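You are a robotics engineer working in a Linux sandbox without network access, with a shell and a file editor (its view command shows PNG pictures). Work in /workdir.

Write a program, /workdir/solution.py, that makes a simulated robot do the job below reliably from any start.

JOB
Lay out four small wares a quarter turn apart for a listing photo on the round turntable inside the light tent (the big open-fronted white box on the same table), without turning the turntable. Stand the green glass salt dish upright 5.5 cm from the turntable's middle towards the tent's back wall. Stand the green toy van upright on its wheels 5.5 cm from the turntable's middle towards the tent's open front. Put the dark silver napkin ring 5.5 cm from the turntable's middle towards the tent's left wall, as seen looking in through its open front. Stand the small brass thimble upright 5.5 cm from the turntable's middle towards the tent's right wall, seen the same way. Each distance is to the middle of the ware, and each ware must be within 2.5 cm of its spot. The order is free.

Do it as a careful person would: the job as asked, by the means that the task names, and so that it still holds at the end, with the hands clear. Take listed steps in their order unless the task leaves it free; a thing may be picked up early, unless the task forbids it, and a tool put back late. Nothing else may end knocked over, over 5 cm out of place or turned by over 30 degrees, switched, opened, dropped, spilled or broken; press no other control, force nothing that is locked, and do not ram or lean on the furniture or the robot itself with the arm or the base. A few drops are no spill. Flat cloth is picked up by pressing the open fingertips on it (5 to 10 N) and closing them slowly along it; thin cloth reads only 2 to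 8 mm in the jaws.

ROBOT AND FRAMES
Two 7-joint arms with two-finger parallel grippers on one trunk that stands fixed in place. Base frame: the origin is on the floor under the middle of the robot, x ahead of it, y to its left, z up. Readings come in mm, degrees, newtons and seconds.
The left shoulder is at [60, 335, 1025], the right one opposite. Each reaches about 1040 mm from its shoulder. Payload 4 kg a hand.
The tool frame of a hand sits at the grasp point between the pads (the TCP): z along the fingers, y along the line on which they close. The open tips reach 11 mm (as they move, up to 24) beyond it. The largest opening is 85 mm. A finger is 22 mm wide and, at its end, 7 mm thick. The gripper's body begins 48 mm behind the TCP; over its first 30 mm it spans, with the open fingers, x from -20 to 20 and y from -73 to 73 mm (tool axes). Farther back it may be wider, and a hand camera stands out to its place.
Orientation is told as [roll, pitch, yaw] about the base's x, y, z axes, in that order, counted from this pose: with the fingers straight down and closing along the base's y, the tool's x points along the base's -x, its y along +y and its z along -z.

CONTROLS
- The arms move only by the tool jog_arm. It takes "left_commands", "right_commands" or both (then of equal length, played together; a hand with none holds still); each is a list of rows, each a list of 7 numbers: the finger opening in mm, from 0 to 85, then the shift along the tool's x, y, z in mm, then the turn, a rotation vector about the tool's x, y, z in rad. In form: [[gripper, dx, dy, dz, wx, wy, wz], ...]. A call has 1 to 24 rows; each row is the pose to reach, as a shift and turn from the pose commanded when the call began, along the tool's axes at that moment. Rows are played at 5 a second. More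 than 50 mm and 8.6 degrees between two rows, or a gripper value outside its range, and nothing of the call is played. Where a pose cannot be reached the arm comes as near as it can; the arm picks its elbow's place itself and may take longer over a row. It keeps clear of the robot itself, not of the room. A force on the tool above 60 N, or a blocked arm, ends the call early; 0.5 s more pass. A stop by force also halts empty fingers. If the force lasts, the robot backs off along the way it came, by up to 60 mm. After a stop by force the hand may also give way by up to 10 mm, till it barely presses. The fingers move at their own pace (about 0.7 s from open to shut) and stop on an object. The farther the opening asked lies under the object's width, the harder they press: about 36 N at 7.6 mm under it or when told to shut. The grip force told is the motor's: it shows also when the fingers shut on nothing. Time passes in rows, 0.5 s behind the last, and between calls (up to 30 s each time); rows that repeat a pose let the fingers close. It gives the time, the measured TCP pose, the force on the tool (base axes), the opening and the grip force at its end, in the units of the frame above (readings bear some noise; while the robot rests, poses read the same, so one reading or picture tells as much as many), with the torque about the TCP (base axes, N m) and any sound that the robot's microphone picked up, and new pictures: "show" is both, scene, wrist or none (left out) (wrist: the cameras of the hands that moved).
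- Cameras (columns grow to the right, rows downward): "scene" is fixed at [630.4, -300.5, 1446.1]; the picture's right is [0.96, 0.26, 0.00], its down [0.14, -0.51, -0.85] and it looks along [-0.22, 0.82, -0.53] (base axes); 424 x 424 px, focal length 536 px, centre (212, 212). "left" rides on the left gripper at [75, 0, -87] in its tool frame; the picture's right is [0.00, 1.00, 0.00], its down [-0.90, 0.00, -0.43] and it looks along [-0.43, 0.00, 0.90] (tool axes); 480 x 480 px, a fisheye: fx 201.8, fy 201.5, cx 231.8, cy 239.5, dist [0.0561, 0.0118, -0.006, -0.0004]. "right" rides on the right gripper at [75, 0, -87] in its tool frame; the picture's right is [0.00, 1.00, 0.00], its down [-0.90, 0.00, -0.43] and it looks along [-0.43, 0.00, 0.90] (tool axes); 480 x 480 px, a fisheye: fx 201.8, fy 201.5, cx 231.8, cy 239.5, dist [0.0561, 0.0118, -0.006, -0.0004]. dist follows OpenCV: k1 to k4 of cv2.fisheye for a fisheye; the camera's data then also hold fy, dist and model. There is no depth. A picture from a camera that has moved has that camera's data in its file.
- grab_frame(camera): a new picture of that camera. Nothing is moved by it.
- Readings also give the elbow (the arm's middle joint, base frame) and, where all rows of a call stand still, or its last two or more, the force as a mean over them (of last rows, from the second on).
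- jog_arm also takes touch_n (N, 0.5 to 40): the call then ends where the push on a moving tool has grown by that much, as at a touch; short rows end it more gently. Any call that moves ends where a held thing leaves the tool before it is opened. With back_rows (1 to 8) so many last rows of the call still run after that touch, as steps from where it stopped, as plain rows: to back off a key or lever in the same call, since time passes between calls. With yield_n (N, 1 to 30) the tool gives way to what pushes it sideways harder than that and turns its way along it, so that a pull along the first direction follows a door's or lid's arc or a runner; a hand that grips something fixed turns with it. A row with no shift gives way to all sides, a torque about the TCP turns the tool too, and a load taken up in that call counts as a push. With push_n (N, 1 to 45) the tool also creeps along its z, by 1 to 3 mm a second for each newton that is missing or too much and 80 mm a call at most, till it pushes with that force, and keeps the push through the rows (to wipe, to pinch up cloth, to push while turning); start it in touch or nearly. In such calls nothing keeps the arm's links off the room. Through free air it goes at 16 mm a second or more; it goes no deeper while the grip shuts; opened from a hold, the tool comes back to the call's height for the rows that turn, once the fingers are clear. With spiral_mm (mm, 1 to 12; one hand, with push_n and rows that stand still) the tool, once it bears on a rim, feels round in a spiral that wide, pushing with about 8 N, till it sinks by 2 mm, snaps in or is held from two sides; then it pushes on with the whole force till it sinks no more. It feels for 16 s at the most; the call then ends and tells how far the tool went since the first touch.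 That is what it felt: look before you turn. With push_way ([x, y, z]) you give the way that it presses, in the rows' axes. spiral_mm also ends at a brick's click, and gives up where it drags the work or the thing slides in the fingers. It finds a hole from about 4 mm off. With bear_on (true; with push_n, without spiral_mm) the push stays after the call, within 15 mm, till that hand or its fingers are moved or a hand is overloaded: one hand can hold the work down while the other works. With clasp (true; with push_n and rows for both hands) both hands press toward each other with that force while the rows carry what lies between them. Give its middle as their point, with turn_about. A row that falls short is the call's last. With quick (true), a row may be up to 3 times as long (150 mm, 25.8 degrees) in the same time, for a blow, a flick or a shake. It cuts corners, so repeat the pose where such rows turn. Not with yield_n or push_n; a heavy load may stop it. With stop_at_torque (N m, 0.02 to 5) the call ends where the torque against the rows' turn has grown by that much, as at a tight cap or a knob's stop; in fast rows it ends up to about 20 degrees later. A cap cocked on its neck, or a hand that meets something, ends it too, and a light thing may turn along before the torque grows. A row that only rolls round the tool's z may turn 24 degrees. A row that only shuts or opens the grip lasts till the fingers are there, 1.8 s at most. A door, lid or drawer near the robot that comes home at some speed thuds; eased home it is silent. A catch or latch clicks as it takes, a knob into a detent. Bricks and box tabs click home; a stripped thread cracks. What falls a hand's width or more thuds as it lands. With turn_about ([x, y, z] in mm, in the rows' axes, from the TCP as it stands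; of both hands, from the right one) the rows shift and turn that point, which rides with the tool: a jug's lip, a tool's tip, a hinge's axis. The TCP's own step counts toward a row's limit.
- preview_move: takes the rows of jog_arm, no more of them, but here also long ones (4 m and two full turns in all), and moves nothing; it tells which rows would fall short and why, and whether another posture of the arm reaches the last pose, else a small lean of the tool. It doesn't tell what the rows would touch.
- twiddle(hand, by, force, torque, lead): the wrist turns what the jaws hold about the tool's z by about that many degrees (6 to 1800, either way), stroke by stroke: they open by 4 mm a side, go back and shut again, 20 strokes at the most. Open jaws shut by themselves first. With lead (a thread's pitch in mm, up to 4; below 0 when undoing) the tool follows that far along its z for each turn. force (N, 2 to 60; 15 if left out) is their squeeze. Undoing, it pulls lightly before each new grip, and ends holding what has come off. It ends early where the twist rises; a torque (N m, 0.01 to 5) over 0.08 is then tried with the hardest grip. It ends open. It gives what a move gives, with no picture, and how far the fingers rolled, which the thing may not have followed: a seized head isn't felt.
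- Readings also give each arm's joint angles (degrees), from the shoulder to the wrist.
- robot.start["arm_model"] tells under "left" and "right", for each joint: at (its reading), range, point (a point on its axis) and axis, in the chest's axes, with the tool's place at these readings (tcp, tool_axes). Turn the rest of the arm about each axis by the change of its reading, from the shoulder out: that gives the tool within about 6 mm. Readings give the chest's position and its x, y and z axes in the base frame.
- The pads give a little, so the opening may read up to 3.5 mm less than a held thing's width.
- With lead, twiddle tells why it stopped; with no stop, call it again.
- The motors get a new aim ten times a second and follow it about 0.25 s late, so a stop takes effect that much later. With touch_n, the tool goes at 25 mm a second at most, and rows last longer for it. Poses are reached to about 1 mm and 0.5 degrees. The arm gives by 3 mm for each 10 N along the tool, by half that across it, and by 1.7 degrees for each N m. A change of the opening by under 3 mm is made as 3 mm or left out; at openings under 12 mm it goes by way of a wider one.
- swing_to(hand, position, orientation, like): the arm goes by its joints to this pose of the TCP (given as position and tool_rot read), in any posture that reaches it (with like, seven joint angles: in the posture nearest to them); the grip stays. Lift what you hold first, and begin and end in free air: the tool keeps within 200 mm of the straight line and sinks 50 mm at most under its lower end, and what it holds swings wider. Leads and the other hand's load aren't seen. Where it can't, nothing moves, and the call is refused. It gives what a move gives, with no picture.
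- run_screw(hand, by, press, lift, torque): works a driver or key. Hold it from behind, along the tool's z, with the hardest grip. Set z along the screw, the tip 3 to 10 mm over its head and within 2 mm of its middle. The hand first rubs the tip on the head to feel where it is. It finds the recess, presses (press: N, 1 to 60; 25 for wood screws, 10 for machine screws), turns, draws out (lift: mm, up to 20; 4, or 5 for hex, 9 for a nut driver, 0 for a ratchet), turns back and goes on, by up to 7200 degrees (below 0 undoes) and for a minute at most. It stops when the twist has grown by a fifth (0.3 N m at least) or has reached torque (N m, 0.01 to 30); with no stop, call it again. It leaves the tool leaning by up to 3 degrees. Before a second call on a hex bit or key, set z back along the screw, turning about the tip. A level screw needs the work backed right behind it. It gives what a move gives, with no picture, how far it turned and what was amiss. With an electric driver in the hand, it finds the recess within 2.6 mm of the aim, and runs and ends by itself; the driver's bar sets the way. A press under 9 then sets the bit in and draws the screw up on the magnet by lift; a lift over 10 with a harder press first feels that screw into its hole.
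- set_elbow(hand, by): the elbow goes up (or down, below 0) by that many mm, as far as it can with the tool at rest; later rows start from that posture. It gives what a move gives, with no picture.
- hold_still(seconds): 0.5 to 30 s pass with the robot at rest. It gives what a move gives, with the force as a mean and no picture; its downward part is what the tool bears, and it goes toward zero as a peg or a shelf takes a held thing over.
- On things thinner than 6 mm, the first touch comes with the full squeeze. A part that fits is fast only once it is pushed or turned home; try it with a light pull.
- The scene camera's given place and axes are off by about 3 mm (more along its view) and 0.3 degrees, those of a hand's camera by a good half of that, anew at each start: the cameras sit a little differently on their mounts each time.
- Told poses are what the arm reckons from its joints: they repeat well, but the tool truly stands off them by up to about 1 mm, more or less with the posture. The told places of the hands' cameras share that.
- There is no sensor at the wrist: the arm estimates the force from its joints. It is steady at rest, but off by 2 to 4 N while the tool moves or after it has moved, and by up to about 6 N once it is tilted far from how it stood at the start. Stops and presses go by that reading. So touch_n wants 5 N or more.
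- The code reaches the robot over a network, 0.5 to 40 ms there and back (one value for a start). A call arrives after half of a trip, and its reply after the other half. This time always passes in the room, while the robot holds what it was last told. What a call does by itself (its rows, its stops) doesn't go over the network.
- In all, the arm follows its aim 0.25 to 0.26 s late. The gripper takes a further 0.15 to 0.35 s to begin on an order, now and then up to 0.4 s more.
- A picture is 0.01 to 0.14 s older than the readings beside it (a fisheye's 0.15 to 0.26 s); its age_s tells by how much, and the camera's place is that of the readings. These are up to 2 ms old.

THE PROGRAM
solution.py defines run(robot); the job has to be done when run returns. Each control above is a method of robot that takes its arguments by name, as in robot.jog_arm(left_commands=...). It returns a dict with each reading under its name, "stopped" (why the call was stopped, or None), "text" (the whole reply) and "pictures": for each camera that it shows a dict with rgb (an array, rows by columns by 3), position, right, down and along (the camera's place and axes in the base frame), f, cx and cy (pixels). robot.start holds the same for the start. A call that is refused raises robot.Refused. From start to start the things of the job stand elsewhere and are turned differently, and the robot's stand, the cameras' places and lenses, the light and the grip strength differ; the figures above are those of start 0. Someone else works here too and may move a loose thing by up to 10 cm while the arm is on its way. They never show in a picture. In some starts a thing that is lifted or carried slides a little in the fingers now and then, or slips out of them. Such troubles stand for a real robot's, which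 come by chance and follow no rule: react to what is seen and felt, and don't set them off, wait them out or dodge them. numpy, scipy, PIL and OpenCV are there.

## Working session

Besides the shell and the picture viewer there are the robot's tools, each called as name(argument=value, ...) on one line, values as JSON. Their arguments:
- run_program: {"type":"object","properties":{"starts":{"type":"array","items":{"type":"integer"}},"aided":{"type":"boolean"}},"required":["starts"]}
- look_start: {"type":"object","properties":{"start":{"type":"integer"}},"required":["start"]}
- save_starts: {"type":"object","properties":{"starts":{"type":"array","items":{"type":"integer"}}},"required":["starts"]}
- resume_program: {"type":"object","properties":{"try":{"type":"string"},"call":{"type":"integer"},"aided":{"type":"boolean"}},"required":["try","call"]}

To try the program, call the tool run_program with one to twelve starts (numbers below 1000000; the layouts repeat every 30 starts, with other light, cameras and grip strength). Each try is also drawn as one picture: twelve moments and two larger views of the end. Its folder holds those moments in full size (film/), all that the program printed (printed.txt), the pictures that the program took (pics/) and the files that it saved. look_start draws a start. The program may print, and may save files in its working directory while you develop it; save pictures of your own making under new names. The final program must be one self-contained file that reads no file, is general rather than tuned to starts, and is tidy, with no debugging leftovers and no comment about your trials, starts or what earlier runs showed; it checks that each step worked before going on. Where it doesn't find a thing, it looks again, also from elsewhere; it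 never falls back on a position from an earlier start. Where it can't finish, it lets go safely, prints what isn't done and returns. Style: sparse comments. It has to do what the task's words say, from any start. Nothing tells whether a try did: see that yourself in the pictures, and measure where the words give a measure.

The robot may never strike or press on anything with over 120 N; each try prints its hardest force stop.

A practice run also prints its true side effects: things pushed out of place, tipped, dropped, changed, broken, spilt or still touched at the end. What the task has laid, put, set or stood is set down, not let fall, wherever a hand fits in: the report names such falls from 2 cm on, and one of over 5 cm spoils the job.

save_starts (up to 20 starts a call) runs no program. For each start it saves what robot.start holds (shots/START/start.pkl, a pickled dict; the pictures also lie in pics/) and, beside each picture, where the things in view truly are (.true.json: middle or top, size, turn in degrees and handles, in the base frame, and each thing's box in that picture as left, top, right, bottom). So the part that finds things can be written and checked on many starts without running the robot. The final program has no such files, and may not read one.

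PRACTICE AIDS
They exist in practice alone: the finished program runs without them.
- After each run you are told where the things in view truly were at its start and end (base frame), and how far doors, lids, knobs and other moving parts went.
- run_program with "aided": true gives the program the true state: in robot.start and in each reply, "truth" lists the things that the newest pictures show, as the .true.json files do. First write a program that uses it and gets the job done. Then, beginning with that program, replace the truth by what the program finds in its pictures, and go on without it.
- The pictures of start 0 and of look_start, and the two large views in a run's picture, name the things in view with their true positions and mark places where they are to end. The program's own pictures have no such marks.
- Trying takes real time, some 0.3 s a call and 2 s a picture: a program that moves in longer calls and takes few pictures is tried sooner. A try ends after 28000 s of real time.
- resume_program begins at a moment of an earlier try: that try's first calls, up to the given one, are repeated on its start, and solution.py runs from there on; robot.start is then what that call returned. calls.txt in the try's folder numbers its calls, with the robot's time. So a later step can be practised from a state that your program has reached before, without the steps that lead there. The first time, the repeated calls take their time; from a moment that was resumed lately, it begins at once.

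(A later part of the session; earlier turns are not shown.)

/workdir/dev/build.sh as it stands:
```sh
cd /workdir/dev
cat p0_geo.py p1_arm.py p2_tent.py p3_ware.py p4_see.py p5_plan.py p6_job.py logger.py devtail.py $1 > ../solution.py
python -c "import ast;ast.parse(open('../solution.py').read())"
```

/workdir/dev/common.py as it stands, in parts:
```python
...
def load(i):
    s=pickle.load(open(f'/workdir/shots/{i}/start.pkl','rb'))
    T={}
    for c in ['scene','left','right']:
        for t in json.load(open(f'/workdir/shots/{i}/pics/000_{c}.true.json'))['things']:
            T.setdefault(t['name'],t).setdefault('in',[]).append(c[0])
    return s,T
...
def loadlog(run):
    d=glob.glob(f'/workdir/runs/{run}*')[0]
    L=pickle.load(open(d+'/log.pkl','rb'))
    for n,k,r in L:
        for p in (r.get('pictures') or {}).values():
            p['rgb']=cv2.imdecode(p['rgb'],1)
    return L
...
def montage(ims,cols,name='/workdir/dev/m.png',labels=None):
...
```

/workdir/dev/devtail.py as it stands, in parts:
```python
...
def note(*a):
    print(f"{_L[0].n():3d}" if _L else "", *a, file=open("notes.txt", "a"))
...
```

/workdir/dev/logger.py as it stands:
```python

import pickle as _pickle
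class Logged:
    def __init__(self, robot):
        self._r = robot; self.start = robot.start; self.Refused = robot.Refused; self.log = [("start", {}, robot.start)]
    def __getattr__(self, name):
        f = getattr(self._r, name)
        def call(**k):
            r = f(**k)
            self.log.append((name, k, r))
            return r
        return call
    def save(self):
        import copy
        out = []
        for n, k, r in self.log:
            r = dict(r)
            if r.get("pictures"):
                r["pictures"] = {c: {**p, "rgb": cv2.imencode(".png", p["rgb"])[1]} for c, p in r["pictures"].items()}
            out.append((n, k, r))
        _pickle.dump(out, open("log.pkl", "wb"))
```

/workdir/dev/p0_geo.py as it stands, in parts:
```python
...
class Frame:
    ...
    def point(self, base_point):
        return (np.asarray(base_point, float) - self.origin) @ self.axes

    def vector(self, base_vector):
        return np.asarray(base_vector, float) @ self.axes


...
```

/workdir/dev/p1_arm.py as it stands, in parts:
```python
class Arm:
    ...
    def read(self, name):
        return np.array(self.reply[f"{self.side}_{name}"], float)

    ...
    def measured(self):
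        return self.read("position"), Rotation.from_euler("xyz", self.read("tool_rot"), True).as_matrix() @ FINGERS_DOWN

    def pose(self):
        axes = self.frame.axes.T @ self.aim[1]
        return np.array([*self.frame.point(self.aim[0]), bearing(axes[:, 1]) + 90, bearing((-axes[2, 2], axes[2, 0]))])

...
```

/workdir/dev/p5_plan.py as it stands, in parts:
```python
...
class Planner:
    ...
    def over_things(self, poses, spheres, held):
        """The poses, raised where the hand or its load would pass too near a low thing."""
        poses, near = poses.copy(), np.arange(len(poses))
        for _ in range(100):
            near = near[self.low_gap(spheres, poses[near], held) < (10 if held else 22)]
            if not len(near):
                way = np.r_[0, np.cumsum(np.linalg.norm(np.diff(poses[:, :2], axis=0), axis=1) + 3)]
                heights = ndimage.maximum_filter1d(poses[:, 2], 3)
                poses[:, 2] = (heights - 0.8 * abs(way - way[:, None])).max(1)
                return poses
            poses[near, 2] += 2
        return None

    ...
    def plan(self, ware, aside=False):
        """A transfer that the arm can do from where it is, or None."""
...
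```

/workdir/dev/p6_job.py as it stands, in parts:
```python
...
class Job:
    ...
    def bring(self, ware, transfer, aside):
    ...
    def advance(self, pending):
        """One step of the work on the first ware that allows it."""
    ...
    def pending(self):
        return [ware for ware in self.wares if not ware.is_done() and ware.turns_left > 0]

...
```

run_program(starts=[1,57,36,47], aided=true)

```text
start 1: the program ran to its end; ended at 181 s after 117 calls; force stops 0; side effects: none; picture: runs/007_start1/film.png
truly, at the start (base frame, mm): glass salt dish middle [334.0, 608.0, 814.0], turned 128.0 degrees; photo turntable top top [672.0, 643.0, 852.0], turned -45.0 degrees; silver napkin ring middle [516.0, 479.0, 812.0], turned 134.0 degrees; brass thimble middle [552.0, 375.0, 812.0], turned 56.0 degrees; toy van middle [592.0, 292.0, 817.0], turned -135.0 degrees; photo turntable middle [672.0, 643.0, 842.0], turned to -0.0 degrees (shut 0.0, open 180.0); tent light switch middle [432.0, 658.0, 836.0], turned to -7.0 degrees (shut -7.0, open 7.0); light tent middle [665.0, 637.0, 1015.0], turned -45.0 degrees; turntable switch middle [686.0, 403.0, 836.0], turned to -7.0 degrees (shut -7.0, open 7.0)
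truly, at the end (base frame, mm): glass salt dish middle [712.0, 683.0, 866.0], turned 66.0 degrees; photo turntable top top [672.0, 643.0, 852.0], turned -46.0 degrees; silver napkin ring middle [635.0, 685.0, 864.0], turned 133.0 degrees; brass thimble middle [712.0, 606.0, 864.0], turned 57.0 degrees; toy van middle [633.0, 605.0, 869.0], turned -135.0 degrees; photo turntable middle [672.0, 643.0, 842.0], turned to -1.4 degrees (shut 0.0, open 180.0); turntable switch middle [686.0, 403.0, 836.0], turned to -7.0 degrees (shut -7.0, open 7.0); tent light switch middle [432.0, 658.0, 836.0], turned to -7.0 degrees (shut -7.0, open 7.0); light tent middle [665.0, 637.0, 1015.0], turned -45.0 degrees
truly, parts that move: photo turntable turns from 0 (shut) to 180 (open) degrees: -0 at the start, -1.4 to -0 on the way, -1.4 at the end; tent light switch turns from -7 (shut) to 7 (open) degrees: -7 at the start, -7 to -7 on the way, -7 at the end; turntable switch turns from -7 (shut) to 7 (open) degrees: -7 at the start, -7 to -7 on the way, -7 at the end; ultraviolet box power switch turns from -7 (shut) to 7 (open) degrees: -7 at the start, -7 to -7 on the way, -7 at the end; ultraviolet box lid turns from 0 (shut) to 100 (open) degrees: -0 at the start, -0 to -0 on the way, -0 at the end
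All four wares are on their spots.

start 57: the program ran to its end; ended at 115 s after 88 calls; force stops 0; side effects: none; picture: runs/007_start57/film.png
truly, at the start (base frame, mm): glass salt dish middle [457.0, -370.0, 814.0], turned -46.0 degrees; photo turntable top top [643.0, -743.0, 852.0], turned -135.0 degrees; silver napkin ring middle [444.0, -556.0, 812.0], turned -48.0 degrees; brass thimble middle [406.0, -624.0, 812.0], turned 48.0 degrees; toy van middle [303.0, -645.0, 817.0], turned 135.0 degrees; photo turntable middle [643.0, -743.0, 842.0], turned to -0.0 degrees (shut 0.0, open 180.0); microwave power dial middle [645.0, 88.0, 1046.0], turned to 180.0 degrees (shut 0.0, open 180.0); microwave timer dial middle [645.0, 88.0, 949.0], turned to -0.0 degrees (shut 0.0, open 300.0); turntable switch middle [403.0, -757.0, 836.0], turned to -7.0 degrees (shut -7.0, open 7.0); microwave door middle [502.0, 270.0, 993.0], turned to 0.0 degrees (shut 0.0, open 100.0); tent light switch middle [658.0, -502.0, 836.0], turned to -7.0 degrees (shut -7.0, open 7.0)
truly, at the end (base frame, mm): glass salt dish middle [685.0, -782.0, 866.0], turned -11.0 degrees; photo turntable top top [643.0, -743.0, 852.0], turned -136.0 degrees; silver napkin ring middle [685.0, -705.0, 864.0], turned -48.0 degrees; brass thimble middle [608.0, -783.0, 864.0], turned 48.0 degrees; toy van middle [607.0, -703.0, 869.0], turned 135.0 degrees; photo turntable middle [643.0, -743.0, 842.0], turned to -0.8 degrees (shut 0.0, open 180.0); turntable switch middle [403.0, -757.0, 836.0], turned to -7.0 degrees (shut -7.0, open 7.0); microwave power dial middle [645.0, 88.0, 1046.0], turned to 180.0 degrees (shut 0.0, open 180.0); microwave timer dial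 middle [645.0, 88.0, 949.0], turned to -0.0 degrees (shut 0.0, open 300.0); tent light switch middle [658.0, -502.0, 836.0], turned to -7.0 degrees (shut -7.0, open 7.0); microwave door middle [502.0, 270.0, 993.0], turned to 0.0 degrees (shut 0.0, open 100.0); light tent middle [637.0, -736.0, 1015.0], turned -135.0 degrees
truly, parts that move: photo turntable turns from 0 (shut) to 180 (open) degrees: -0 at the start, -0.8 to -0 on the way, -0.8 at the end; microwave power dial turns from 0 (shut) to 180 (open) degrees: 180 at the start, 180 to 180 on the way, 180 at the end; microwave timer dial turns from 0 (shut) to 300 (open) degrees: -0 at the start, -0 to -0 on the way, -0 at the end; turntable switch turns from -7 (shut) to 7 (open) degrees: -7 at the start, -7 to -7 on the way, -7 at the end; microwave door turns from 0 (shut) to 100 (open) degrees: 0 at the start, 0 to 0 on the way, 0 at the end; tent light switch turns from -7 (shut) to 7 (open) degrees: -7 at the start, -7 to -7 on the way, -7 at the end; ultraviolet box power switch turns from -7 (shut) to 7 (open) degrees: -7 at the start, -7 to -7 on the way, -7 at the end; ultraviolet box lid turns from 0 (shut) to 100 (open) degrees: -0 at the start, -0 to -0 on the way, -0 at the end
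All four wares are on their spots.

start 36: the program ran to its end; ended at 159 s after 127 calls; force stops 0; side effects: none; picture: runs/007_start36/film.png
truly, at the start (base frame, mm): glass salt dish middle [438.0, 482.0, 814.0], turned -53.0 degrees; photo turntable top top [672.0, 643.0, 852.0], turned -45.0 degrees; silver napkin ring middle [383.0, 437.0, 812.0], turned 135.0 degrees; brass thimble middle [603.0, 296.0, 812.0], turned 89.0 degrees; toy van middle [519.0, 361.0, 817.0], turned -135.0 degrees; photo turntable middle [672.0, 643.0, 842.0], turned to -0.0 degrees (shut 0.0, open 180.0); tent light switch middle [432.0, 658.0, 836.0], turned to -7.0 degrees (shut -7.0, open 7.0); turntable switch middle [686.0, 403.0, 836.0], turned to -7.0 degrees (shut -7.0, open 7.0); light tent middle [665.0, 637.0, 1015.0], turned -45.0 degrees
truly, at the end (base frame, mm): glass salt dish middle [707.0, 690.0, 866.0], turned -104.0 degrees; photo turntable top top [672.0, 644.0, 852.0], turned -38.0 degrees; silver napkin ring middle [628.0, 681.0, 864.0], turned 83.0 degrees; brass thimble middle [716.0, 615.0, 864.0], turned 96.0 degrees; toy van middle [634.0, 609.0, 869.0], turned -135.0 degrees; photo turntable middle [672.0, 644.0, 842.0], turned to 7.2 degrees (shut 0.0, open 180.0); turntable switch middle [686.0, 403.0, 836.0], turned to -7.0 degrees (shut -7.0, open 7.0); tent light switch middle [432.0, 658.0, 836.0], turned to -7.0 degrees (shut -7.0, open 7.0); light tent middle [666.0, 637.0, 1015.0], turned -45.0 degrees
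truly, parts that move: photo turntable turns from 0 (shut) to 180 (open) degrees: -0 at the start, -0.9 to 7.5 on the way, 7.2 at the end; tent light switch turns from -7 (shut) to 7 (open) degrees: -7 at the start, -7 to -7 on the way, -7 at the end; turntable switch turns from -7 (shut) to 7 (open) degrees: -7 at the start, -7 to -7 on the way, -7 at the end; ultraviolet box lid turns from 0 (shut) to 100 (open) degrees: -0 at the start, -0 to -0 on the way, -0 at the end; ultraviolet box power switch turns from -7 (shut) to 7 (open) degrees: -7 at the start, -7 to -7 on the way, -7 at the end
All four wares are on their spots.

start 47: the program ran to its end; ended at 115 s after 83 calls; force stops 0; side effects: none; picture: runs/007_start47/film.png
truly, at the start (base frame, mm): glass salt dish middle [641.0, -482.0, 814.0], turned 46.0 degrees; photo turntable top top [714.0, -743.0, 852.0], turned -135.0 degrees; silver napkin ring middle [467.0, -516.0, 812.0], turned -50.0 degrees; brass thimble middle [450.0, -848.0, 812.0], turned -15.0 degrees; toy van middle [339.0, -610.0, 817.0], turned 135.0 degrees; photo turntable middle [714.0, -743.0, 842.0], turned to -0.0 degrees (shut 0.0, open 180.0); turntable switch middle [474.0, -757.0, 836.0], turned to -7.0 degrees (shut -7.0, open 7.0); light tent middle [708.0, -736.0, 1015.0], turned -135.0 degrees; tent light switch middle [728.0, -502.0, 836.0], turned to -7.0 degrees (shut -7.0, open 7.0); ultraviolet box power switch middle [430.0, -968.0, 860.0], turned to -7.0 degrees (shut -7.0, open 7.0); microwave door middle [573.0, 270.0, 993.0], turned to 0.0 degrees (shut 0.0, open 100.0); microwave timer dial middle [716.0, 88.0, 949.0], turned to -0.0 degrees (shut 0.0, open 300.0)
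truly, at the end (base frame, mm): glass salt dish middle [755.0, -784.0, 866.0], turned 47.0 degrees; photo turntable top top [714.0, -743.0, 852.0], turned -135.0 degrees; silver napkin ring middle [756.0, -706.0, 864.0], turned -50.0 degrees; brass thimble middle [678.0, -784.0, 864.0], turned -60.0 degrees; toy van middle [677.0, -705.0, 869.0], turned 135.0 degrees; photo turntable middle [714.0, -743.0, 842.0], turned to 0.0 degrees (shut 0.0, open 180.0); turntable switch middle [474.0, -757.0, 836.0], turned to -7.0 degrees (shut -7.0, open 7.0); tent light switch middle [728.0, -502.0, 836.0], turned to -7.0 degrees (shut -7.0, open 7.0); microwave door middle [573.0, 270.0, 993.0], turned to 0.0 degrees (shut 0.0, open 100.0); microwave timer dial middle [716.0, 88.0, 949.0], turned to -0.0 degrees (shut 0.0, open 300.0); light tent middle [708.0, -736.0, 1015.0], turned -135.0 degrees
truly, parts that move: photo turntable turns from 0 (shut) to 180 (open) degrees: -0 at the start, -0 to -0 on the way, 0 at the end; turntable switch turns from -7 (shut) to 7 (open) degrees: -7 at the start, -7 to -7 on the way, -7 at the end; tent light switch turns from -7 (shut) to 7 (open) degrees: -7 at the start, -7 to -7 on the way, -7 at the end; ultraviolet box power switch turns from -7 (shut) to 7 (open) degrees: -7 at the start, -7 to -7 on the way, -7 at the end; microwave door turns from 0 (shut) to 100 (open) degrees: 0 at the start, 0 to 0 on the way, 0 at the end; microwave timer dial turns from 0 (shut) to 300 (open) degrees: -0 at the start, -0 to -0 on the way, -0 at the end; ultraviolet box lid turns from 0 (shut) to 100 (open) degrees: -0 at the start, -0 to -0 on the way, -0 at the end
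All four wares are on their spots.
```

```bash
cd /workdir/runs; for s in 1 36; do echo == $s; cut -c1-230 007_start$s/notes.txt | grep -v -E "shift|locate.* 1 \[\(0\.[6-9]|locate.* 1 \[\(1\.0"; done
```

```text
== 1
  0 tent [667.7 648.  315.2] 0.5714285714285714
  4 tent [673.2 644.4 315. ] 0.9509803921568627
  4 green glass salt dish  [-213. -264.  814.] 84.0 [-215. -265.  830.   30.   30.] [  0.  53. 882.  90.  30.]
 10 HOME green glass salt dish
 12 green glass salt dish  [-212. -265.  814.] 84.0 [-211. -266.  830.  150.   30.] [ -0.  53. 882.  90.  30.]
 22    locate green glass salt dish 1 [(-0.93, [-185.0, -291.0, 814.0], 0), (-1.26, [-174.0, -283.0, 814.0], 0)]
 22   at grip None
 23   grip 55.2 25.8 [ 11.6  37.9  47.3 126.9   7.9  18.6 -85. ]
 30 silver napkin ring  [   6. -228.  812.] 66.0 [   6. -232.  829.   90.   20.] [-55.  -5. 881.  90.  20.]
 40    locate silver napkin ring 1 [(0.57, [7.0, -227.0, 812.0], 0), (0.15, [174.0, -296.0, 812.0], 0)]
 40   at grip [-0.1 -0.1  0. ]
 41   grip 42.0 33.1 [ -4.5  31.    8.7 116.7  21.9  16.9 -53.7]
 47 brass thimble  [ 105. -275.  812.] 45.0 [ 105. -280.  830.   90.   20.] [ 55.  -6. 882.  90.  20.]
 57   at grip [0.4 0.3 0. ]
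 58   grip 19.6 28.3 [  6.9  33.4   3.3 110.7  31.5  26.1 -76.5]
 64 toy van  [ 192. -306.  817.] 61.00000000000003 [ 192. -308.  831.   89.   15.] [  0. -58. 883.  90.  15.]
 74   at grip [0.4 0.3 0. ]
 75   grip 37.2 32.4 [  7.3  39.   -6.2  96.6  26.4  39.  -76.6]
 76   SLIP [   1. -229.  883.   90.   15.] 24.8 stopped in row 13 (left hand): the held thing left the tool; the commanded pose is now the measured one
 81 study toy van
 90    locate toy van 3 [(0.91, [46.0, -250.0, 817.0], 0), (0.91, [46.0, -250.0, 817.0], 0), (0.63, [46.0, -250.0, 817.0], 180)]
 90 toy van  [  46. -250.  817.] 61.000000000000014 [  46. -253.  831.   90.   15.] [ -0. -58. 883.  90.  15.]
100   at grip [-0.1 -1.9  0. ]
101   grip 36.8 33.4 [ -7.   32.3  -0.4 110.7  21.3  26.9 -56.4]
116    locate green glass salt dish 3 [(0.87, [2.0, 55.0, 866.0], 0), (0.81, [2.0, 54.0, 867.0], 2), (0.5, [3.0, 62.0, 875.0], 68)]
116    locate silver napkin ring 3 [(0.64, [-55.0, 2.0, 864.0], 0), (0.0, [-2.0, -29.0, 864.0], 0)]
116    locate brass thimble 3 [(0.99, [56.0, 0.0, 864.0], 0), (0.76, [58.0, 2.0, 861.0], 96), (0.7, [52.0, -1.0, 861.0], 96)]
116    locate toy van 3 [(0.89, [1.0, -55.0, 869.0], 0), (0.83, [1.0, -55.0, 869.0], 0), (0.82, [1.0, -56.0, 869.0], 0)]
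== 36
  0 tent [672.6 643.3 315. ] 0.4785992217898833
  4 tent [672.1 647.2 315. ] 0.9215686274509803
  4 green glass salt dish  [ -51. -282.  814.] 84.0 [ -50. -283.  830.  120.   30.] [  0.  53. 882.  90.  30.]
 10 green glass salt dish  [-149. -286.  814.] 84.00000000000006 [-147. -287.  830.  150.   30.] [ -0.  53. 882.  90.  30.]
 20   at grip [-0.2  0.4  0. ]
 21   grip 55.2 30.7 [  18.2   36.7   41.4  124.5   15.3   26.2 -102. ]
 28 silver napkin ring  [ -59. -352.  812.] 66.0 [ -55. -354.  829.  150.   20.] [-55.  -5. 881.  90.  20.]
 38   at grip [0.2 0.  0. ]
 39   grip 41.6 39.9 [  12.3   28.8   17.   123.1   20.    35.4 -119.2]
 45 brass thimble  [ 198. -296.  812.] 45.0 [ 198. -301.  830.   90.   20.] [ 55.  -6. 882.  90.  20.]
 55   at grip [0.  0.1 0. ]
 56   grip 20.0 39.4 [  7.5  39.4  -9.1  98.4  38.7  38.5 -89. ]
 62 toy van  [  91. -309.  817.] 61.00000000000004 [  91. -311.  831.   91.   15.] [  0. -58. 883.  90.  15.]
 72   at grip [ 0.  -0.1  0. ]
 73   grip 36.8 39.9 [ -5.8  32.1 -13.1 112.7  37.4  31.5 -81.5]
 74   SLIP [  0. -58. 893.  90.  15.] 28.0 None
 79 study toy van
 88 search toy van
 91 study toy van
100    locate toy van 3 [(0.85, [-7.0, -173.0, 847.0], 0), (0.8, [-7.0, -173.0, 848.0], 1), (0.8, [-7.0, -172.0, 848.0], 2)]
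100 toy van  [  -7. -173.  847.] 61.00000000000001 [  -7. -175.  861.   90.   15.] [ -0. -58. 883.  90.  15.]
110   at grip [ 0.  -0.1  0. ]
111   grip 36.8 39.3 [-31.   34.1 -18.7 101.5  30.4  36.4 -52.3]
126    locate green glass salt dish 3 [(0.9, [-8.0, 56.0, 866.0], 0), (0.84, [-8.0, 56.0, 866.0], 0), (0.49, [-7.0, 63.0, 875.0], 68)]
126    locate silver napkin ring 3 [(0.63, [-58.0, -7.0, 864.0], 0), (-0.02, [-6.0, -21.0, 864.0], 0), (-0.11, [-121.0, 19.0, 842.0], 0)]
126    locate brass thimble 3 [(0.96, [52.0, 9.0, 864.0], 0), (0.77, [55.0, 10.0, 861.0], 96), (0.74, [49.0, 6.0, 861.0], 96)]
126    locate toy van 3 [(0.93, [-2.0, -54.0, 869.0], 0), (0.87, [-2.0, -54.0, 869.0], 0), (0.87, [-2.0, -54.0, 869.0], 0)]
```

```bash
cd /workdir/dev; cat > t_log.py <<'E'
import sys
for f in ['p0_geo','p1_arm']: exec(open(f+'.py').read())
from common import *
class R: pass
run=sys.argv[1]; lo,hi=int(sys.argv[2]),int(sys.argv[3])
L=loadlog(run); tt=load(int(run.split('start')[-1])%30)[1]['photo turntable top']; side='left' if tt['top'][1]>0 else 'right'
F=Frame(*tt['top'][:2],tt['yaw']); r=R(); r.start=L[0][2]; a=Arm(r,side,F); ims=[];labs=[]
for i,(n,k,rep) in list(enumerate(L))[lo:hi+1]:
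    o=f'{i} {n}'
    if side+'_position' in rep and n!='hold_still':
        a.reply=rep; a.aim=a.measured()
        o+=f" n={len(k.get(side+'_commands',[]))} t={rep['t']} {a.pose().round(1).tolist()} w={rep[side+'_gripper_width']} g={rep[side+'_grip_force']} F={F.vector(rep[side+'_contact_force']).round(1).tolist()} {(rep['stopped'] or '')[:70]} {[x for x in rep['text'].splitlines() if 'ound' in x or 'thud' in x]}"
    for p in (rep.get('pictures') or {}).values(): ims.append(p['rgb']); labs.append(i)
    if n=='grab_frame' and len(sys.argv)>4:
        for t in rep.get('truth') or []:
            if sys.argv[4] in t['name'] and 'centre' in t: o+=f" {F.point(t['centre']).round().tolist()} yaw {t['yaw']-tt['yaw']} tilt {t.get('tilt')}"
    if n!='hold_still': print(o)
if ims: montage(ims[:12],4,labels=labs)
E
python t_log.py 007_start36 72 92 van; ls ../runs/007_start36/film; python t_log.py 007_start1 74 82 van;  python t_log.py 007_start36 72 84 >/dev/null
```

```text
72 grab_frame [91.0, -308.0, 817.0] yaw -90.0 tilt 0
73 jog_arm n=3 t=95.7 [89.3, -309.8, 830.8, 90.2, 15.0] w=36.8 g=39.9 F=[0.1, 0.5, 0.0]  []
74 jog_arm n=17 t=99.6 [-1.8, -54.9, 898.2, 89.9, 14.3] w=28.0 g=8.8 F=[3.0, -2.2, 9.3]  []
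75 jog_arm n=3 t=101.6 [-2.2, -54.5, 898.6, 89.9, 14.6] w=50.8 g=0.1 F=[2.3, -0.3, 0.6]  []
76 jog_arm n=4 t=102.9 [-2.9, -54.4, 956.8, 89.9, 15.0] w=50.8 g=0.0 F=[0.8, 1.0, -1.3]  []
79 grab_frame [-8.0, -170.0, 847.0] yaw -90.0 tilt 0
80 jog_arm n=2 t=107.4 [-2.8, -95.3, 940.0, 90.1, 25.1] w=84.8 g=0.1 F=[1.2, 0.8, 1.1]  []
82 grab_frame [-8.0, -170.0, 847.0] yaw -90.0 tilt 0
83 jog_arm n=3 t=109.6 [-103.0, -141.6, 921.3, 90.0, 25.2] w=84.8 g=0.0 F=[0.4, 1.0, 0.4]  []
85 grab_frame [-8.0, -170.0, 847.0] yaw -90.0 tilt 0
86 jog_arm n=12 t=113.6 [96.7, -140.1, 911.1, 90.2, 24.8] w=84.8 g=0.0 F=[2.3, -0.2, 1.1]  []
88 grab_frame [-8.0, -170.0, 847.0] yaw -90.0 tilt 0
89 jog_arm n=10 t=117.4 [47.9, -437.3, 1029.9, 89.8, 12.1] w=84.8 g=0.0 F=[0.8, 1.3, -0.2]  []
91 grab_frame [-8.0, -170.0, 847.0] yaw -90.0 tilt 0
92 jog_arm n=8 t=120.7 [-11.6, -213.3, 900.6, 90.3, 24.6] w=84.8 g=0.0 F=[0.1, -0.4, 1.8]  []
00_0s.png
01_15s.png
02_32s.png
03_44s.png
04_56s.png
05_67s.png
06_85s.png
07_96s.png
08_107s.png
09_121s.png
10_145s.png
11_159s.png
74 grab_frame [192.0, -305.0, 817.0] yaw -90.0 tilt 0
75 jog_arm n=3 t=132.8 [193.0, -306.6, 830.7, 89.8, 15.0] w=37.2 g=32.4 F=[-0.9, 0.8, 0.6]  []
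76 jog_arm n=21 t=135.8 [0.6, -227.3, 882.7, 90.1, 14.8] w=24.8 g=0.0 F=[-0.7, 0.3, 0.5] stopped in row 13 (left hand): the held thing left the tool; the comma []
77 jog_arm n=3 t=136.9 [0.8, -227.2, 882.6, 90.1, 14.9] w=50.8 g=0.0 F=[-0.4, 0.0, 0.4]  []
78 jog_arm n=4 t=138.4 [0.4, -227.1, 948.2, 90.1, 14.9] w=50.8 g=0.1 F=[-1.2, -0.5, -0.3]  []
81 grab_frame [45.0, -250.0, 817.0] yaw -90.0 tilt 0
82 jog_arm n=3 t=143.2 [47.6, -296.9, 897.7, 89.8, 24.9] w=84.8 g=0.2 F=[-1.3, -1.1, -1.5]  []
```

View /workdir/dev/m.png

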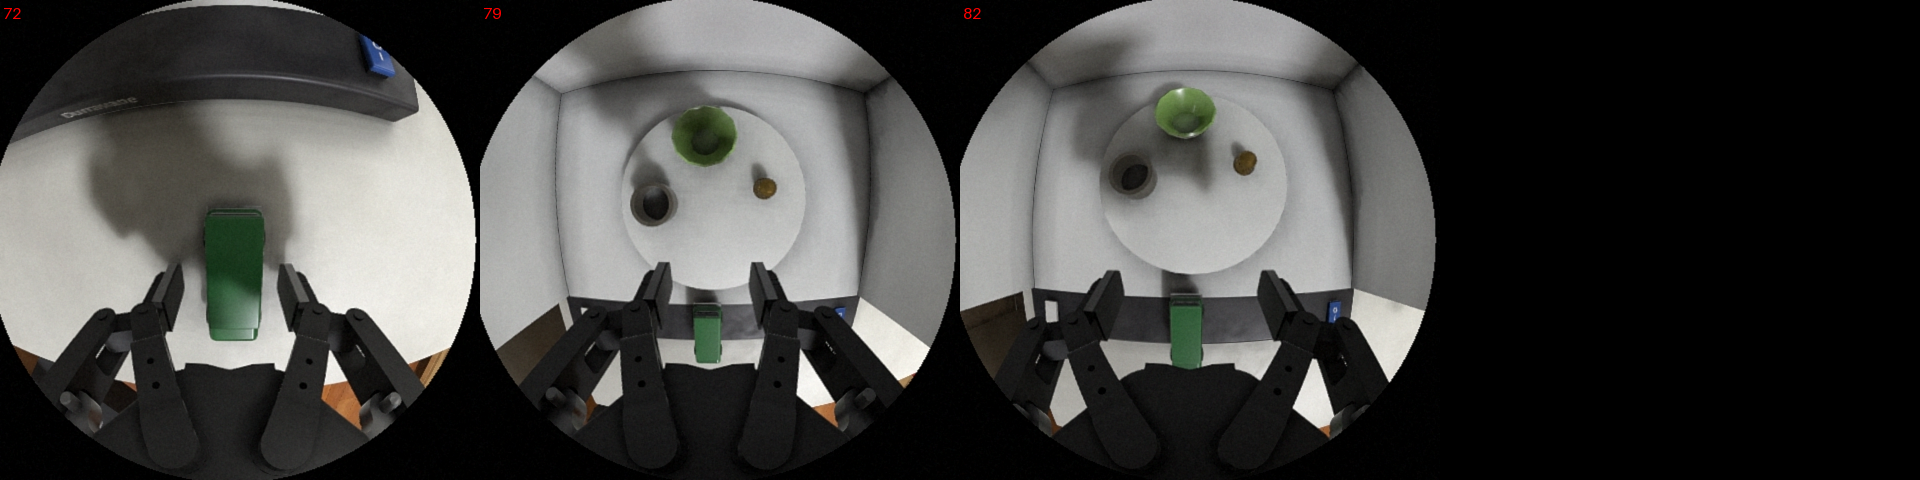

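```bash
cd /workdir/dev; cat > x_slide.py <<'E'


_lower = Job.lower
def lower(self, pose, slack):
    self.robot.hold_still(seconds=0.5)
    r = self.robot.grab_frame(camera=self.arm.side)
    tcp = self.frame.point(self.arm.read("position"))
    for t in r.get("truth") or []:
        if "tilt" in t and np.linalg.norm(self.frame.point(t["centre"]) - tcp) < 45:
            note("  HELD", t["name"], "droop", round(float(self.cur.middle[2] - self.cur.put[2] + tcp[2] - t["centre"][2]), 1), "tilt", t["tilt"], self.arm.read("gripper_width"))
    _lower(self, pose, slack)
Job.lower = lower
_take = Job.take
def take(self, ware, transfer):
    self.cur = transfer
    return _take(self, ware, transfer)
Job.take = take
_do = Job.do
def do(self):
    _do(self)
    for k in range(2):
        for w in self.wares[::-1]:
            w.turns_left = 14
            t = self.planner.plan(w, aside=True) if w.middle is not None else None
            if t: self.bring(w, t, True)
        while self.pending():
            self.advance(self.pending())
Job.do = do
E
sed -i 's/(10 if held else 22)/(20 if held else 22)/' p5_plan.py; sh build.sh x_slide.py
```

```text
(no output)
```

run_program(starts=[1,36,39,57], aided=true)

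```text
start 1: the program ran to its end; ended at 645 s after 514 calls; force stops 0; side effects: none; picture: runs/008_start1/film.png
truly, at the start (base frame, mm): glass salt dish middle [334.0, 608.0, 814.0], turned 128.0 degrees; photo turntable top top [672.0, 643.0, 852.0], turned -45.0 degrees; silver napkin ring middle [516.0, 479.0, 812.0], turned 134.0 degrees; brass thimble middle [552.0, 375.0, 812.0], turned 56.0 degrees; toy van middle [592.0, 292.0, 817.0], turned -135.0 degrees; photo turntable middle [672.0, 643.0, 842.0], turned to -0.0 degrees (shut 0.0, open 180.0); tent light switch middle [432.0, 658.0, 836.0], turned to -7.0 degrees (shut -7.0, open 7.0); light tent middle [665.0, 637.0, 1015.0], turned -45.0 degrees; turntable switch middle [686.0, 403.0, 836.0], turned to -7.0 degrees (shut -7.0, open 7.0)
truly, at the end (base frame, mm): glass salt dish middle [711.0, 683.0, 866.0], turned -23.0 degrees; photo turntable top top [672.0, 643.0, 852.0], turned -47.0 degrees; silver napkin ring middle [634.0, 683.0, 864.0], turned 125.0 degrees; brass thimble middle [711.0, 606.0, 864.0], turned -145.0 degrees; toy van middle [634.0, 605.0, 869.0], turned -135.0 degrees; photo turntable middle [672.0, 643.0, 842.0], turned to -1.8 degrees (shut 0.0, open 180.0); turntable switch middle [686.0, 403.0, 836.0], turned to -7.0 degrees (shut -7.0, open 7.0); tent light switch middle [432.0, 658.0, 836.0], turned to -7.0 degrees (shut -7.0, open 7.0); light tent middle [665.0, 637.0, 1015.0], turned -45.0 degrees
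truly, parts that move: photo turntable turns from 0 (shut) to 180 (open) degrees: -0 at the start, -1.8 to 0.1 on the way, -1.8 at the end; tent light switch turns from -7 (shut) to 7 (open) degrees: -7 at the start, -7 to -7 on the way, -7 at the end; turntable switch turns from -7 (shut) to 7 (open) degrees: -7 at the start, -7 to -7 on the way, -7 at the end; microwave timer dial turns from 0 (shut) to 300 (open) degrees: -0 at the start, -0 to -0 on the way, -0 at the end; ultraviolet box power switch turns from -7 (shut) to 7 (open) degrees: -7 at the start, -7 to -7 on the way, -7 at the end; ultraviolet box lid turns from 0 (shut) to 100 (open) degrees: -0 at the start, -0 to -0 on the way, -0 at the end
All four wares are on their spots.

start 36: the program ran to its end; ended at 572 s after 466 calls; force stops 0; side effects: none; picture: runs/008_start36/film.png
truly, at the start (base frame, mm): glass salt dish middle [438.0, 482.0, 814.0], turned -53.0 degrees; photo turntable top top [672.0, 643.0, 852.0], turned -45.0 degrees; silver napkin ring middle [383.0, 437.0, 812.0], turned 135.0 degrees; brass thimble middle [603.0, 296.0, 812.0], turned 89.0 degrees; toy van middle [519.0, 361.0, 817.0], turned -135.0 degrees; photo turntable middle [672.0, 643.0, 842.0], turned to -0.0 degrees (shut 0.0, open 180.0); tent light switch middle [432.0, 658.0, 836.0], turned to -7.0 degrees (shut -7.0, open 7.0); turntable switch middle [686.0, 403.0, 836.0], turned to -7.0 degrees (shut -7.0, open 7.0); light tent middle [665.0, 637.0, 1015.0], turned -45.0 degrees
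truly, at the end (base frame, mm): glass salt dish middle [710.0, 686.0, 866.0], turned -111.0 degrees; photo turntable top top [672.0, 643.0, 852.0], turned -44.0 degrees; silver napkin ring middle [633.0, 686.0, 864.0], turned -44.0 degrees; brass thimble middle [712.0, 609.0, 864.0], turned 113.0 degrees; toy van middle [633.0, 608.0, 869.0], turned -135.0 degrees; photo turntable middle [672.0, 643.0, 842.0], turned to 1.1 degrees (shut 0.0, open 180.0); turntable switch middle [686.0, 403.0, 836.0], turned to -7.0 degrees (shut -7.0, open 7.0); tent light switch middle [432.0, 658.0, 836.0], turned to -7.0 degrees (shut -7.0, open 7.0); light tent middle [665.0, 637.0, 1015.0], turned -45.0 degrees
truly, parts that move: photo turntable turns from 0 (shut) to 180 (open) degrees: -0 at the start, -0.4 to 1.1 on the way, 1.1 at the end; tent light switch turns from -7 (shut) to 7 (open) degrees: -7 at the start, -7 to -7 on the way, -7 at the end; turntable switch turns from -7 (shut) to 7 (open) degrees: -7 at the start, -7 to -7 on the way, -7 at the end; ultraviolet box lid turns from 0 (shut) to 100 (open) degrees: -0 at the start, -0 to -0 on the way, -0 at the end; ultraviolet box power switch turns from -7 (shut) to 7 (open) degrees: -7 at the start, -7 to -7 on the way, -7 at the end
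All four wares are on their spots.

start 39: the program ran to its end; ended at 529 s after 420 calls; force stops 0; side effects: none; picture: runs/008_start39/film.png
truly, at the start (base frame, mm): glass salt dish middle [369.0, 462.0, 814.0], turned 50.0 degrees; photo turntable top top [672.0, 643.0, 852.0], turned -45.0 degrees; silver napkin ring middle [453.0, 364.0, 812.0], turned -132.0 degrees; brass thimble middle [587.0, 382.0, 812.0], turned 4.0 degrees; toy van middle [569.0, 187.0, 817.0], turned -135.0 degrees; photo turntable middle [672.0, 643.0, 842.0], turned to -0.0 degrees (shut 0.0, open 180.0); tent light switch middle [432.0, 658.0, 836.0], turned to -7.0 degrees (shut -7.0, open 7.0); light tent middle [665.0, 637.0, 1015.0], turned -45.0 degrees; turntable switch middle [686.0, 403.0, 836.0], turned to -7.0 degrees (shut -7.0, open 7.0)
truly, at the end (base frame, mm): glass salt dish middle [716.0, 683.0, 866.0], turned -25.0 degrees; photo turntable top top [672.0, 643.0, 852.0], turned -44.0 degrees; silver napkin ring middle [639.0, 686.0, 864.0], turned 122.0 degrees; brass thimble middle [714.0, 605.0, 864.0], turned 8.0 degrees; toy van middle [637.0, 606.0, 869.0], turned -135.0 degrees; photo turntable middle [672.0, 643.0, 842.0], turned to 1.4 degrees (shut 0.0, open 180.0); turntable switch middle [686.0, 403.0, 836.0], turned to -7.0 degrees (shut -7.0, open 7.0); tent light switch middle [432.0, 658.0, 836.0], turned to -7.0 degrees (shut -7.0, open 7.0); light tent middle [665.0, 637.0, 1015.0], turned -45.0 degrees
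truly, parts that move: photo turntable turns from 0 (shut) to 180 (open) degrees: -0 at the start, -0.5 to 3.8 on the way, 1.4 at the end; tent light switch turns from -7 (shut) to 7 (open) degrees: -7 at the start, -7 to -7 on the way, -7 at the end; turntable switch turns from -7 (shut) to 7 (open) degrees: -7 at the start, -7 to -7 on the way, -7 at the end; ultraviolet box lid turns from 0 (shut) to 100 (open) degrees: -0 at the start, -0 to -0 on the way, -0 at the end; ultraviolet box power switch turns from -7 (shut) to 7 (open) degrees: -7 at the start, -7 to -7 on the way, -7 at the end
All four wares are on their spots.

start 57: the program ran to its end; ended at 514 s after 419 calls; force stops 0; side effects: none; picture: runs/008_start57/film.png
truly, at the start (base frame, mm): glass salt dish middle [457.0, -370.0, 814.0], turned -46.0 degrees; photo turntable top top [643.0, -743.0, 852.0], turned -135.0 degrees; silver napkin ring middle [444.0, -556.0, 812.0], turned -48.0 degrees; brass thimble middle [406.0, -624.0, 812.0], turned 48.0 degrees; toy van middle [303.0, -645.0, 817.0], turned 135.0 degrees; photo turntable middle [643.0, -743.0, 842.0], turned to -0.0 degrees (shut 0.0, open 180.0); microwave power dial middle [645.0, 88.0, 1046.0], turned to 180.0 degrees (shut 0.0, open 180.0); microwave timer dial middle [645.0, 88.0, 949.0], turned to -0.0 degrees (shut 0.0, open 300.0); turntable switch middle [403.0, -757.0, 836.0], turned to -7.0 degrees (shut -7.0, open 7.0); microwave door middle [502.0, 270.0, 993.0], turned to 0.0 degrees (shut 0.0, open 100.0); tent light switch middle [658.0, -502.0, 836.0], turned to -7.0 degrees (shut -7.0, open 7.0)
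truly, at the end (base frame, mm): glass salt dish middle [685.0, -781.0, 866.0], turned -118.0 degrees; photo turntable top top [643.0, -743.0, 852.0], turned -132.0 degrees; silver napkin ring middle [684.0, -704.0, 864.0], turned -81.0 degrees; brass thimble middle [606.0, -782.0, 864.0], turned 71.0 degrees; toy van middle [607.0, -704.0, 869.0], turned 135.0 degrees; photo turntable middle [643.0, -743.0, 842.0], turned to 3.5 degrees (shut 0.0, open 180.0); turntable switch middle [403.0, -757.0, 836.0], turned to -7.0 degrees (shut -7.0, open 7.0); microwave power dial middle [645.0, 88.0, 1046.0], turned to 180.0 degrees (shut 0.0, open 180.0); microwave timer dial middle [645.0, 88.0, 949.0], turned to -0.0 degrees (shut 0.0, open 300.0); tent light switch middle [658.0, -502.0, 836.0], turned to -7.0 degrees (shut -7.0, open 7.0); microwave door middle [502.0, 270.0, 993.0], turned to 0.0 degrees (shut 0.0, open 100.0); light tent middle [637.0, -736.0, 1015.0], turned -135.0 degrees
truly, parts that move: photo turntable turns from 0 (shut) to 180 (open) degrees: -0 at the start, -1.1 to 3.8 on the way, 3.5 at the end; microwave power dial turns from 0 (shut) to 180 (open) degrees: 180 at the start, 180 to 180 on the way, 180 at the end; microwave timer dial turns from 0 (shut) to 300 (open) degrees: -0 at the start, -0 to -0 on the way, -0 at the end; turntable switch turns from -7 (shut) to 7 (open) degrees: -7 at the start, -7 to -7 on the way, -7 at the end; microwave door turns from 0 (shut) to 100 (open) degrees: 0 at the start, 0 to 0 on the way, 0 at the end; tent light switch turns from -7 (shut) to 7 (open) degrees: -7 at the start, -7 to -7 on the way, -7 at the end; ultraviolet box power switch turns from -7 (shut) to 7 (open) degrees: -7 at the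 start, -7 to -7 on the way, -7 at the end; ultraviolet box lid turns from 0 (shut) to 100 (open) degrees: -0 at the start, -0 to -0 on the way, -0 at the end
All four wares are on their spots.
```

```bash
cd /workdir/runs; for d in 008*; do echo == $d; grep -E "HELD|SLIP|touch|NO |NOT|study|search|HOME" $d/notes.txt | cut -c1-100 | sed 's/HELD //; s/glass salt //; s/silver napkin //; s/brass //; s/toy //; s/stopped in row/row/' | awk '{printf "%s |", $0} END {print ""}' | tr -s ' '; done
```

```text
== 008_start1
 10 study green dish | 19 search green dish | 22 study green dish | 46 dish droop -0.6 tilt 1 55.2 | 65 ring droop 0.8 tilt 0 42.0 | 84 thimble droop -0.6 tilt 0 19.6 |101 SLIP [ 13. -240. 883. 90. 15.] 25.2 row 12 (left hand): the held thing left t |106 study van |129 van droop 3.2 tilt 1 36.8 |155 SLIP [ 0. -192. 888. 91. 15.] 25.2 row 11 (left hand): the held thing left t |174 thimble droop 0.1 tilt 0 19.6 |191 SLIP [ -54. -183. 903. 90. 20.] 30.4 row 11 (left hand): the held thing left t |210 dish droop 0.9 tilt 0 58.8 |215 study ring |224 study van |247 dish droop 1.4 tilt 3 55.2 |266 ring droop 0.7 tilt 0 42.0 |283 SLIP [ 55. -229. 908. 90. 20.] 9.6 row 7 (left hand): the held thing left the |288 study thimble |306 thimble droop -0.2 tilt 3 16.8 |307 touch [-0.2 -0. 6. -0. 0.2] [-3.9 0.1 -1.4] row 15 (left hand): the force on |310 study thimble |333 thimble droop -1.2 tilt 1 19.6 |352 van droop -0.9 tilt 0 36.8 |371 van droop 23.5 tilt 0 30.0 |372 touch [ 0.6 0.6 23.4 -0. -0.2] [-0.4 0.3 0.3] row 3 (left hand): the force on t |373 touch [ 0.4 0.6 23.4 0.1 -0.2] [-0.4 0.3 -0.8] row 3 (left hand): the force on t |392 thimble droop 0.2 tilt 0 19.2 |411 ring droop -1.0 tilt 0 42.0 |431 dish droop 0.4 tilt 0 55.2 |451 dish droop 1.3 tilt 0 55.2 |470 ring droop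 -1.0 tilt 0 41.2 |489 thimble droop 0.8 tilt 0 19.2 |508 van droop 0.0 tilt 0 36.8 |
== 008_start36
 18 dish droop 1.0 tilt 0 58.8 | 37 ring droop 0.7 tilt 0 41.6 | 56 thimble droop -0.6 tilt 0 20.0 | 73 SLIP [ -1. -224. 882. 90. 15.] 25.2 row 9 (left hand): the held thing left th | 78 study van |101 van droop 3.3 tilt 0 36.8 |102 touch [ 0.8 0.4 4.2 0.1 -0.1] [ 0.6 -0.9 0. ] row 16 (left hand): the force on |130 van droop 0.3 tilt 0 36.8 |149 thimble droop 2.1 tilt 0 19.2 |150 touch [-0.9 -0.8 1.8 -0.1 0. ] [-0.1 0.5 2.9] row 11 (left hand): the force on |169 ring droop 0.6 tilt 0 41.6 |186 SLIP [ -3. -53. 903. 90. 30.] 48.0 row 7 (left hand): the held thing left the too |191 study green dish |214 dish droop 0.8 tilt 0 56.0 |233 ring droop 0.5 tilt 0 41.6 |252 thimble droop 0.9 tilt 0 19.6 |271 van droop 3.5 tilt 0 36.8 |272 touch [0.3 0.1 5.2 0.1 0. ] [1.6 1.1 1.5] row 17 (left hand): the force on the tool |273 touch [ 0.3 -0. 5.2 0.1 0. ] [1.3 1. 2. ] row 3 (left hand): the force on the |292 van droop -0.3 tilt 0 37.2 |309 SLIP [ 53. -116. 903. 90. 20.] 8.0 row 7 (left hand): the held thing left the |328 ring droop 0.3 tilt 0 41.6 |348 dish droop -0.8 tilt 0 55.6 |353 study thimble |377 dish droop 0.6 tilt 0 55.2 |396 ring droop -1.3 tilt 0 42.0 |413 SLIP [ 55. -6. 902. 90. 20.] 9.6 row 5 (left hand): the held thing left the tool |418 study thimble |441 thimble droop 0.3 tilt 0 19.6 |460 van droop 0.2 tilt 0 36.8 |
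== 008_start39
 19 dish droop 0.5 tilt 1 57.2 | 39 ring droop 3.9 tilt 2 41.1 | 40 touch [-0.1 0.5 4.8 0.1 0.4] [2.3 0.4 0.4] row 10 (left hand): the force on the | 65 thimble droop 1.1 tilt 1 18.7 | 85 van droop 6.1 tilt 2 36.9 | 86 touch [-0. -0.3 6.6 -0.3 0.2] [1.1 0. 1.3] row 19 (left hand): the force on the | 87 touch [ 0.2 0.1 6.6 0.3 -0.1] [1.5 1.1 1.2] row 4 (left hand): the force on the |115 van droop 22.4 tilt 0 29.9 |116 touch [-1.9 -1. 22.4 -0.2 -0.3] [0.7 0.1 0.6] row 3 (left hand): the force on the |117 touch [-1.8 -0.7 22.4 -0.2 -0.3] [1. 0.4 0.3] row 3 (left hand): the force on the |136 thimble droop -0.3 tilt 0 19.2 |155 ring droop 1.4 tilt 1 41.1 |156 touch [ 0.3 -0.3 2. -0.1 -0.1] [1.3 1.3 1.9] row 11 (left hand): the force on the |176 dish droop 1.0 tilt 0 56.7 |196 dish droop 0.2 tilt 0 56.4 |215 ring droop -1.0 tilt 0 41.1 |234 thimble droop 0.9 tilt 0 18.7 |253 van droop 0.0 tilt 0 36.9 |272 van droop 1.4 tilt 0 37.2 |289 SLIP [ 53. -64. 903. 90. 20.] 8.1 row 5 (left hand): the held thing left the tool |308 ring droop 0.8 tilt 0 41.1 |328 dish droop -0.5 tilt 4 55.1 |333 study thimble |357 dish droop 1.0 tilt 0 55.1 |376 ring droop 2.3 tilt 1 41.1 |395 thimble droop 0.3 tilt 0 19.2 |414 van droop -0.1 tilt 0 36.9 |
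== 008_start57
 24 dish droop 0.6 tilt 3 59.3 | 43 ring droop 3.5 tilt 0 42.0 | 62 thimble droop 1.7 tilt 2 19.6 | 81 van droop 0.9 tilt 0 36.9 |109 van droop 0.5 tilt 0 36.9 |126 SLIP [ 53. -68. 903. 90. 20.] 8.4 row 5 (right hand): the held thing left the too |145 ring droop 1.6 tilt 0 41.6 |165 dish droop 1.3 tilt 1 58.7 |170 study thimble |194 dish droop 0.4 tilt 0 58.3 |213 ring droop -0.0 tilt 0 42.0 |232 thimble droop -0.4 tilt 0 19.9 |251 van droop -0.4 tilt 0 37.2 |270 van droop 3.4 tilt 1 36.9 |271 touch [ 0. 0.4 2.7 0.2 -0.2] [2.1 1.3 0.9] row 11 (right hand): the force on th |288 SLIP [ 54. -112. 903. 90. 20.] 8.4 row 7 (right hand): the held thing left th |307 ring droop 0.2 tilt 0 41.6 |327 dish droop 0.5 tilt 0 57.6 |332 study thimble |356 dish droop 1.2 tilt 0 56.8 |375 ring droop 0.2 tilt 0 41.6 |394 thimble droop -0.3 tilt 0 19.9 |413 van droop -0.4 tilt 0 36.9 |
```

```bash
cd /workdir/dev; awk '($1<=34 || ($1>=283 && $1<=322))' ../runs/008_start1/notes.txt | grep -v -E "shift|at grip" | cut -c1-190; python t_log.py 008_start1 5 19 dish | grep -E "grab" | cut -c1-150; cp m.png m2.png;  python t_log.py 008_start1 284 319 thimble | grep -E "grab" | cut -c1-100
```

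```text
  0 tent [667.7 648.  315.2] 0.5714285714285714
  4 tent [673.2 644.1 315. ] 0.9509803921568627
  4    locate green glass salt dish 1 [(0.96, [-213.0, -265.0, 814.0], 0)]
  4    locate silver napkin ring 1 [(0.75, [6.0, -228.0, 812.0], 0), (0.16, [194.0, -280.0, 812.0], 0), (0.15, [235.0, -56.0, 812.0], 0)]
  4    locate brass thimble 1 [(1.02, [104.0, -275.0, 812.0], 0)]
  4    locate toy van 1 [(0.94, [192.0, -305.0, 817.0], 0), (0.85, [193.0, -304.0, 817.0], 0)]
  4 green glass salt dish  [-213. -265.  814.] 84.0 [-214. -266.  830.   30.   30.] [  0.  53. 882.  90.  30.]
  7    locate green glass salt dish 1 [(0.98, [-213.0, -265.0, 814.0], 0)]
 10 study green glass salt dish
 19 search green glass salt dish
 22    locate green glass salt dish 1 [(0.97, [-202.0, -344.0, 814.0], 0), (0.8, [-219.0, -340.0, 813.0], 180)]
 22 study green glass salt dish
 31    locate green glass salt dish 3 [(0.89, [-203.0, -344.0, 814.0], 0), (0.37, [-193.0, -344.0, 823.0], 68), (0.22, [-198.0, -335.0, 823.0], 68)]
 31 green glass salt dish  [-203. -344.  814.] 84.0 [-201. -344.  830.  180.   30.] [  0.  53. 882.  90.  30.]
 34    locate green glass salt dish 1 [(0.9, [-204.0, -344.0, 814.0], 0)]
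283   SLIP [  55. -229.  908.   90.   20.] 9.6 stopped in row 7 (left hand): the held thing left the tool; the commanded pose is now the measured one
288    locate brass thimble 1 [(0.97, [61.0, -293.0, 809.0], 96), (0.86, [61.0, -286.0, 812.0], 180)]
288 study brass thimble
297    locate brass thimble 3 [(0.96, [61.0, -294.0, 809.0], 96), (0.71, [62.0, -288.0, 809.0], 96), (0.66, [61.0, -289.0, 812.0], 0)]
297 brass thimble  [  61. -294.  809.] 44.999999999999986 [  64. -315.  828.  -82.  -45.] [  80. -320.  832.   90.   51.]
302   grip 16.8 26.7 [156.6 -65.9 111.  130.8 102.3 100.4  22.9]
306   HELD brass thimble droop -0.2 tilt 3 16.8
307   touch [-0.2 -0.   6.  -0.   0.2] [-3.9  0.1 -1.4] stopped in row 15 (left hand): the force on the tool changed by as much as was asked; the commanded pose now lies on the row's line, a
310 study brass thimble
319    locate brass thimble 3 [(0.98, [81.0, -299.0, 812.0], 0), (0.67, [78.0, -298.0, 809.0], 96), (0.67, [78.0, -298.0, 809.0], 96)]
319 brass thimble  [  81. -299.  812.] 45.0 [  81. -305.  830.   90.   20.] [ 55.  -6. 882.  90.  20.]
322    locate brass thimble 1 [(0.99, [81.0, -299.0, 812.0], 0)]
7 grab_frame [-214.0, -264.0, 814.0] yaw 173.0 tilt 0
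10 grab_frame [-204.0, -344.0, 814.0] yaw 162.0 tilt 0
13 grab_frame [-204.0, -344.0, 814.0] yaw 162.0 tilt 0
16 grab_frame [-204.0, -344.0, 814.0] yaw 162.0 tilt 0
19 grab_frame [-204.0, -344.0, 814.0] yaw 162.0 tilt 0
288 grab_frame [60.0, -292.0, 809.0] yaw -20.0 tilt 97
291 grab_frame [60.0, -292.0, 809.0] yaw -20.0 tilt 97
294 grab_frame [60.0, -292.0, 809.0] yaw -20.0 tilt 97
297 grab_frame [60.0, -292.0, 809.0] yaw -20.0 tilt 97
306 grab_frame [81.0, -298.0, 836.0] yaw -101.0 tilt 3
313 grab_frame [80.0, -298.0, 812.0] yaw -99.0 tilt 0
316 grab_frame [80.0, -298.0, 812.0] yaw -99.0 tilt 0
319 grab_frame [80.0, -298.0, 812.0] yaw -99.0 tilt 0
```

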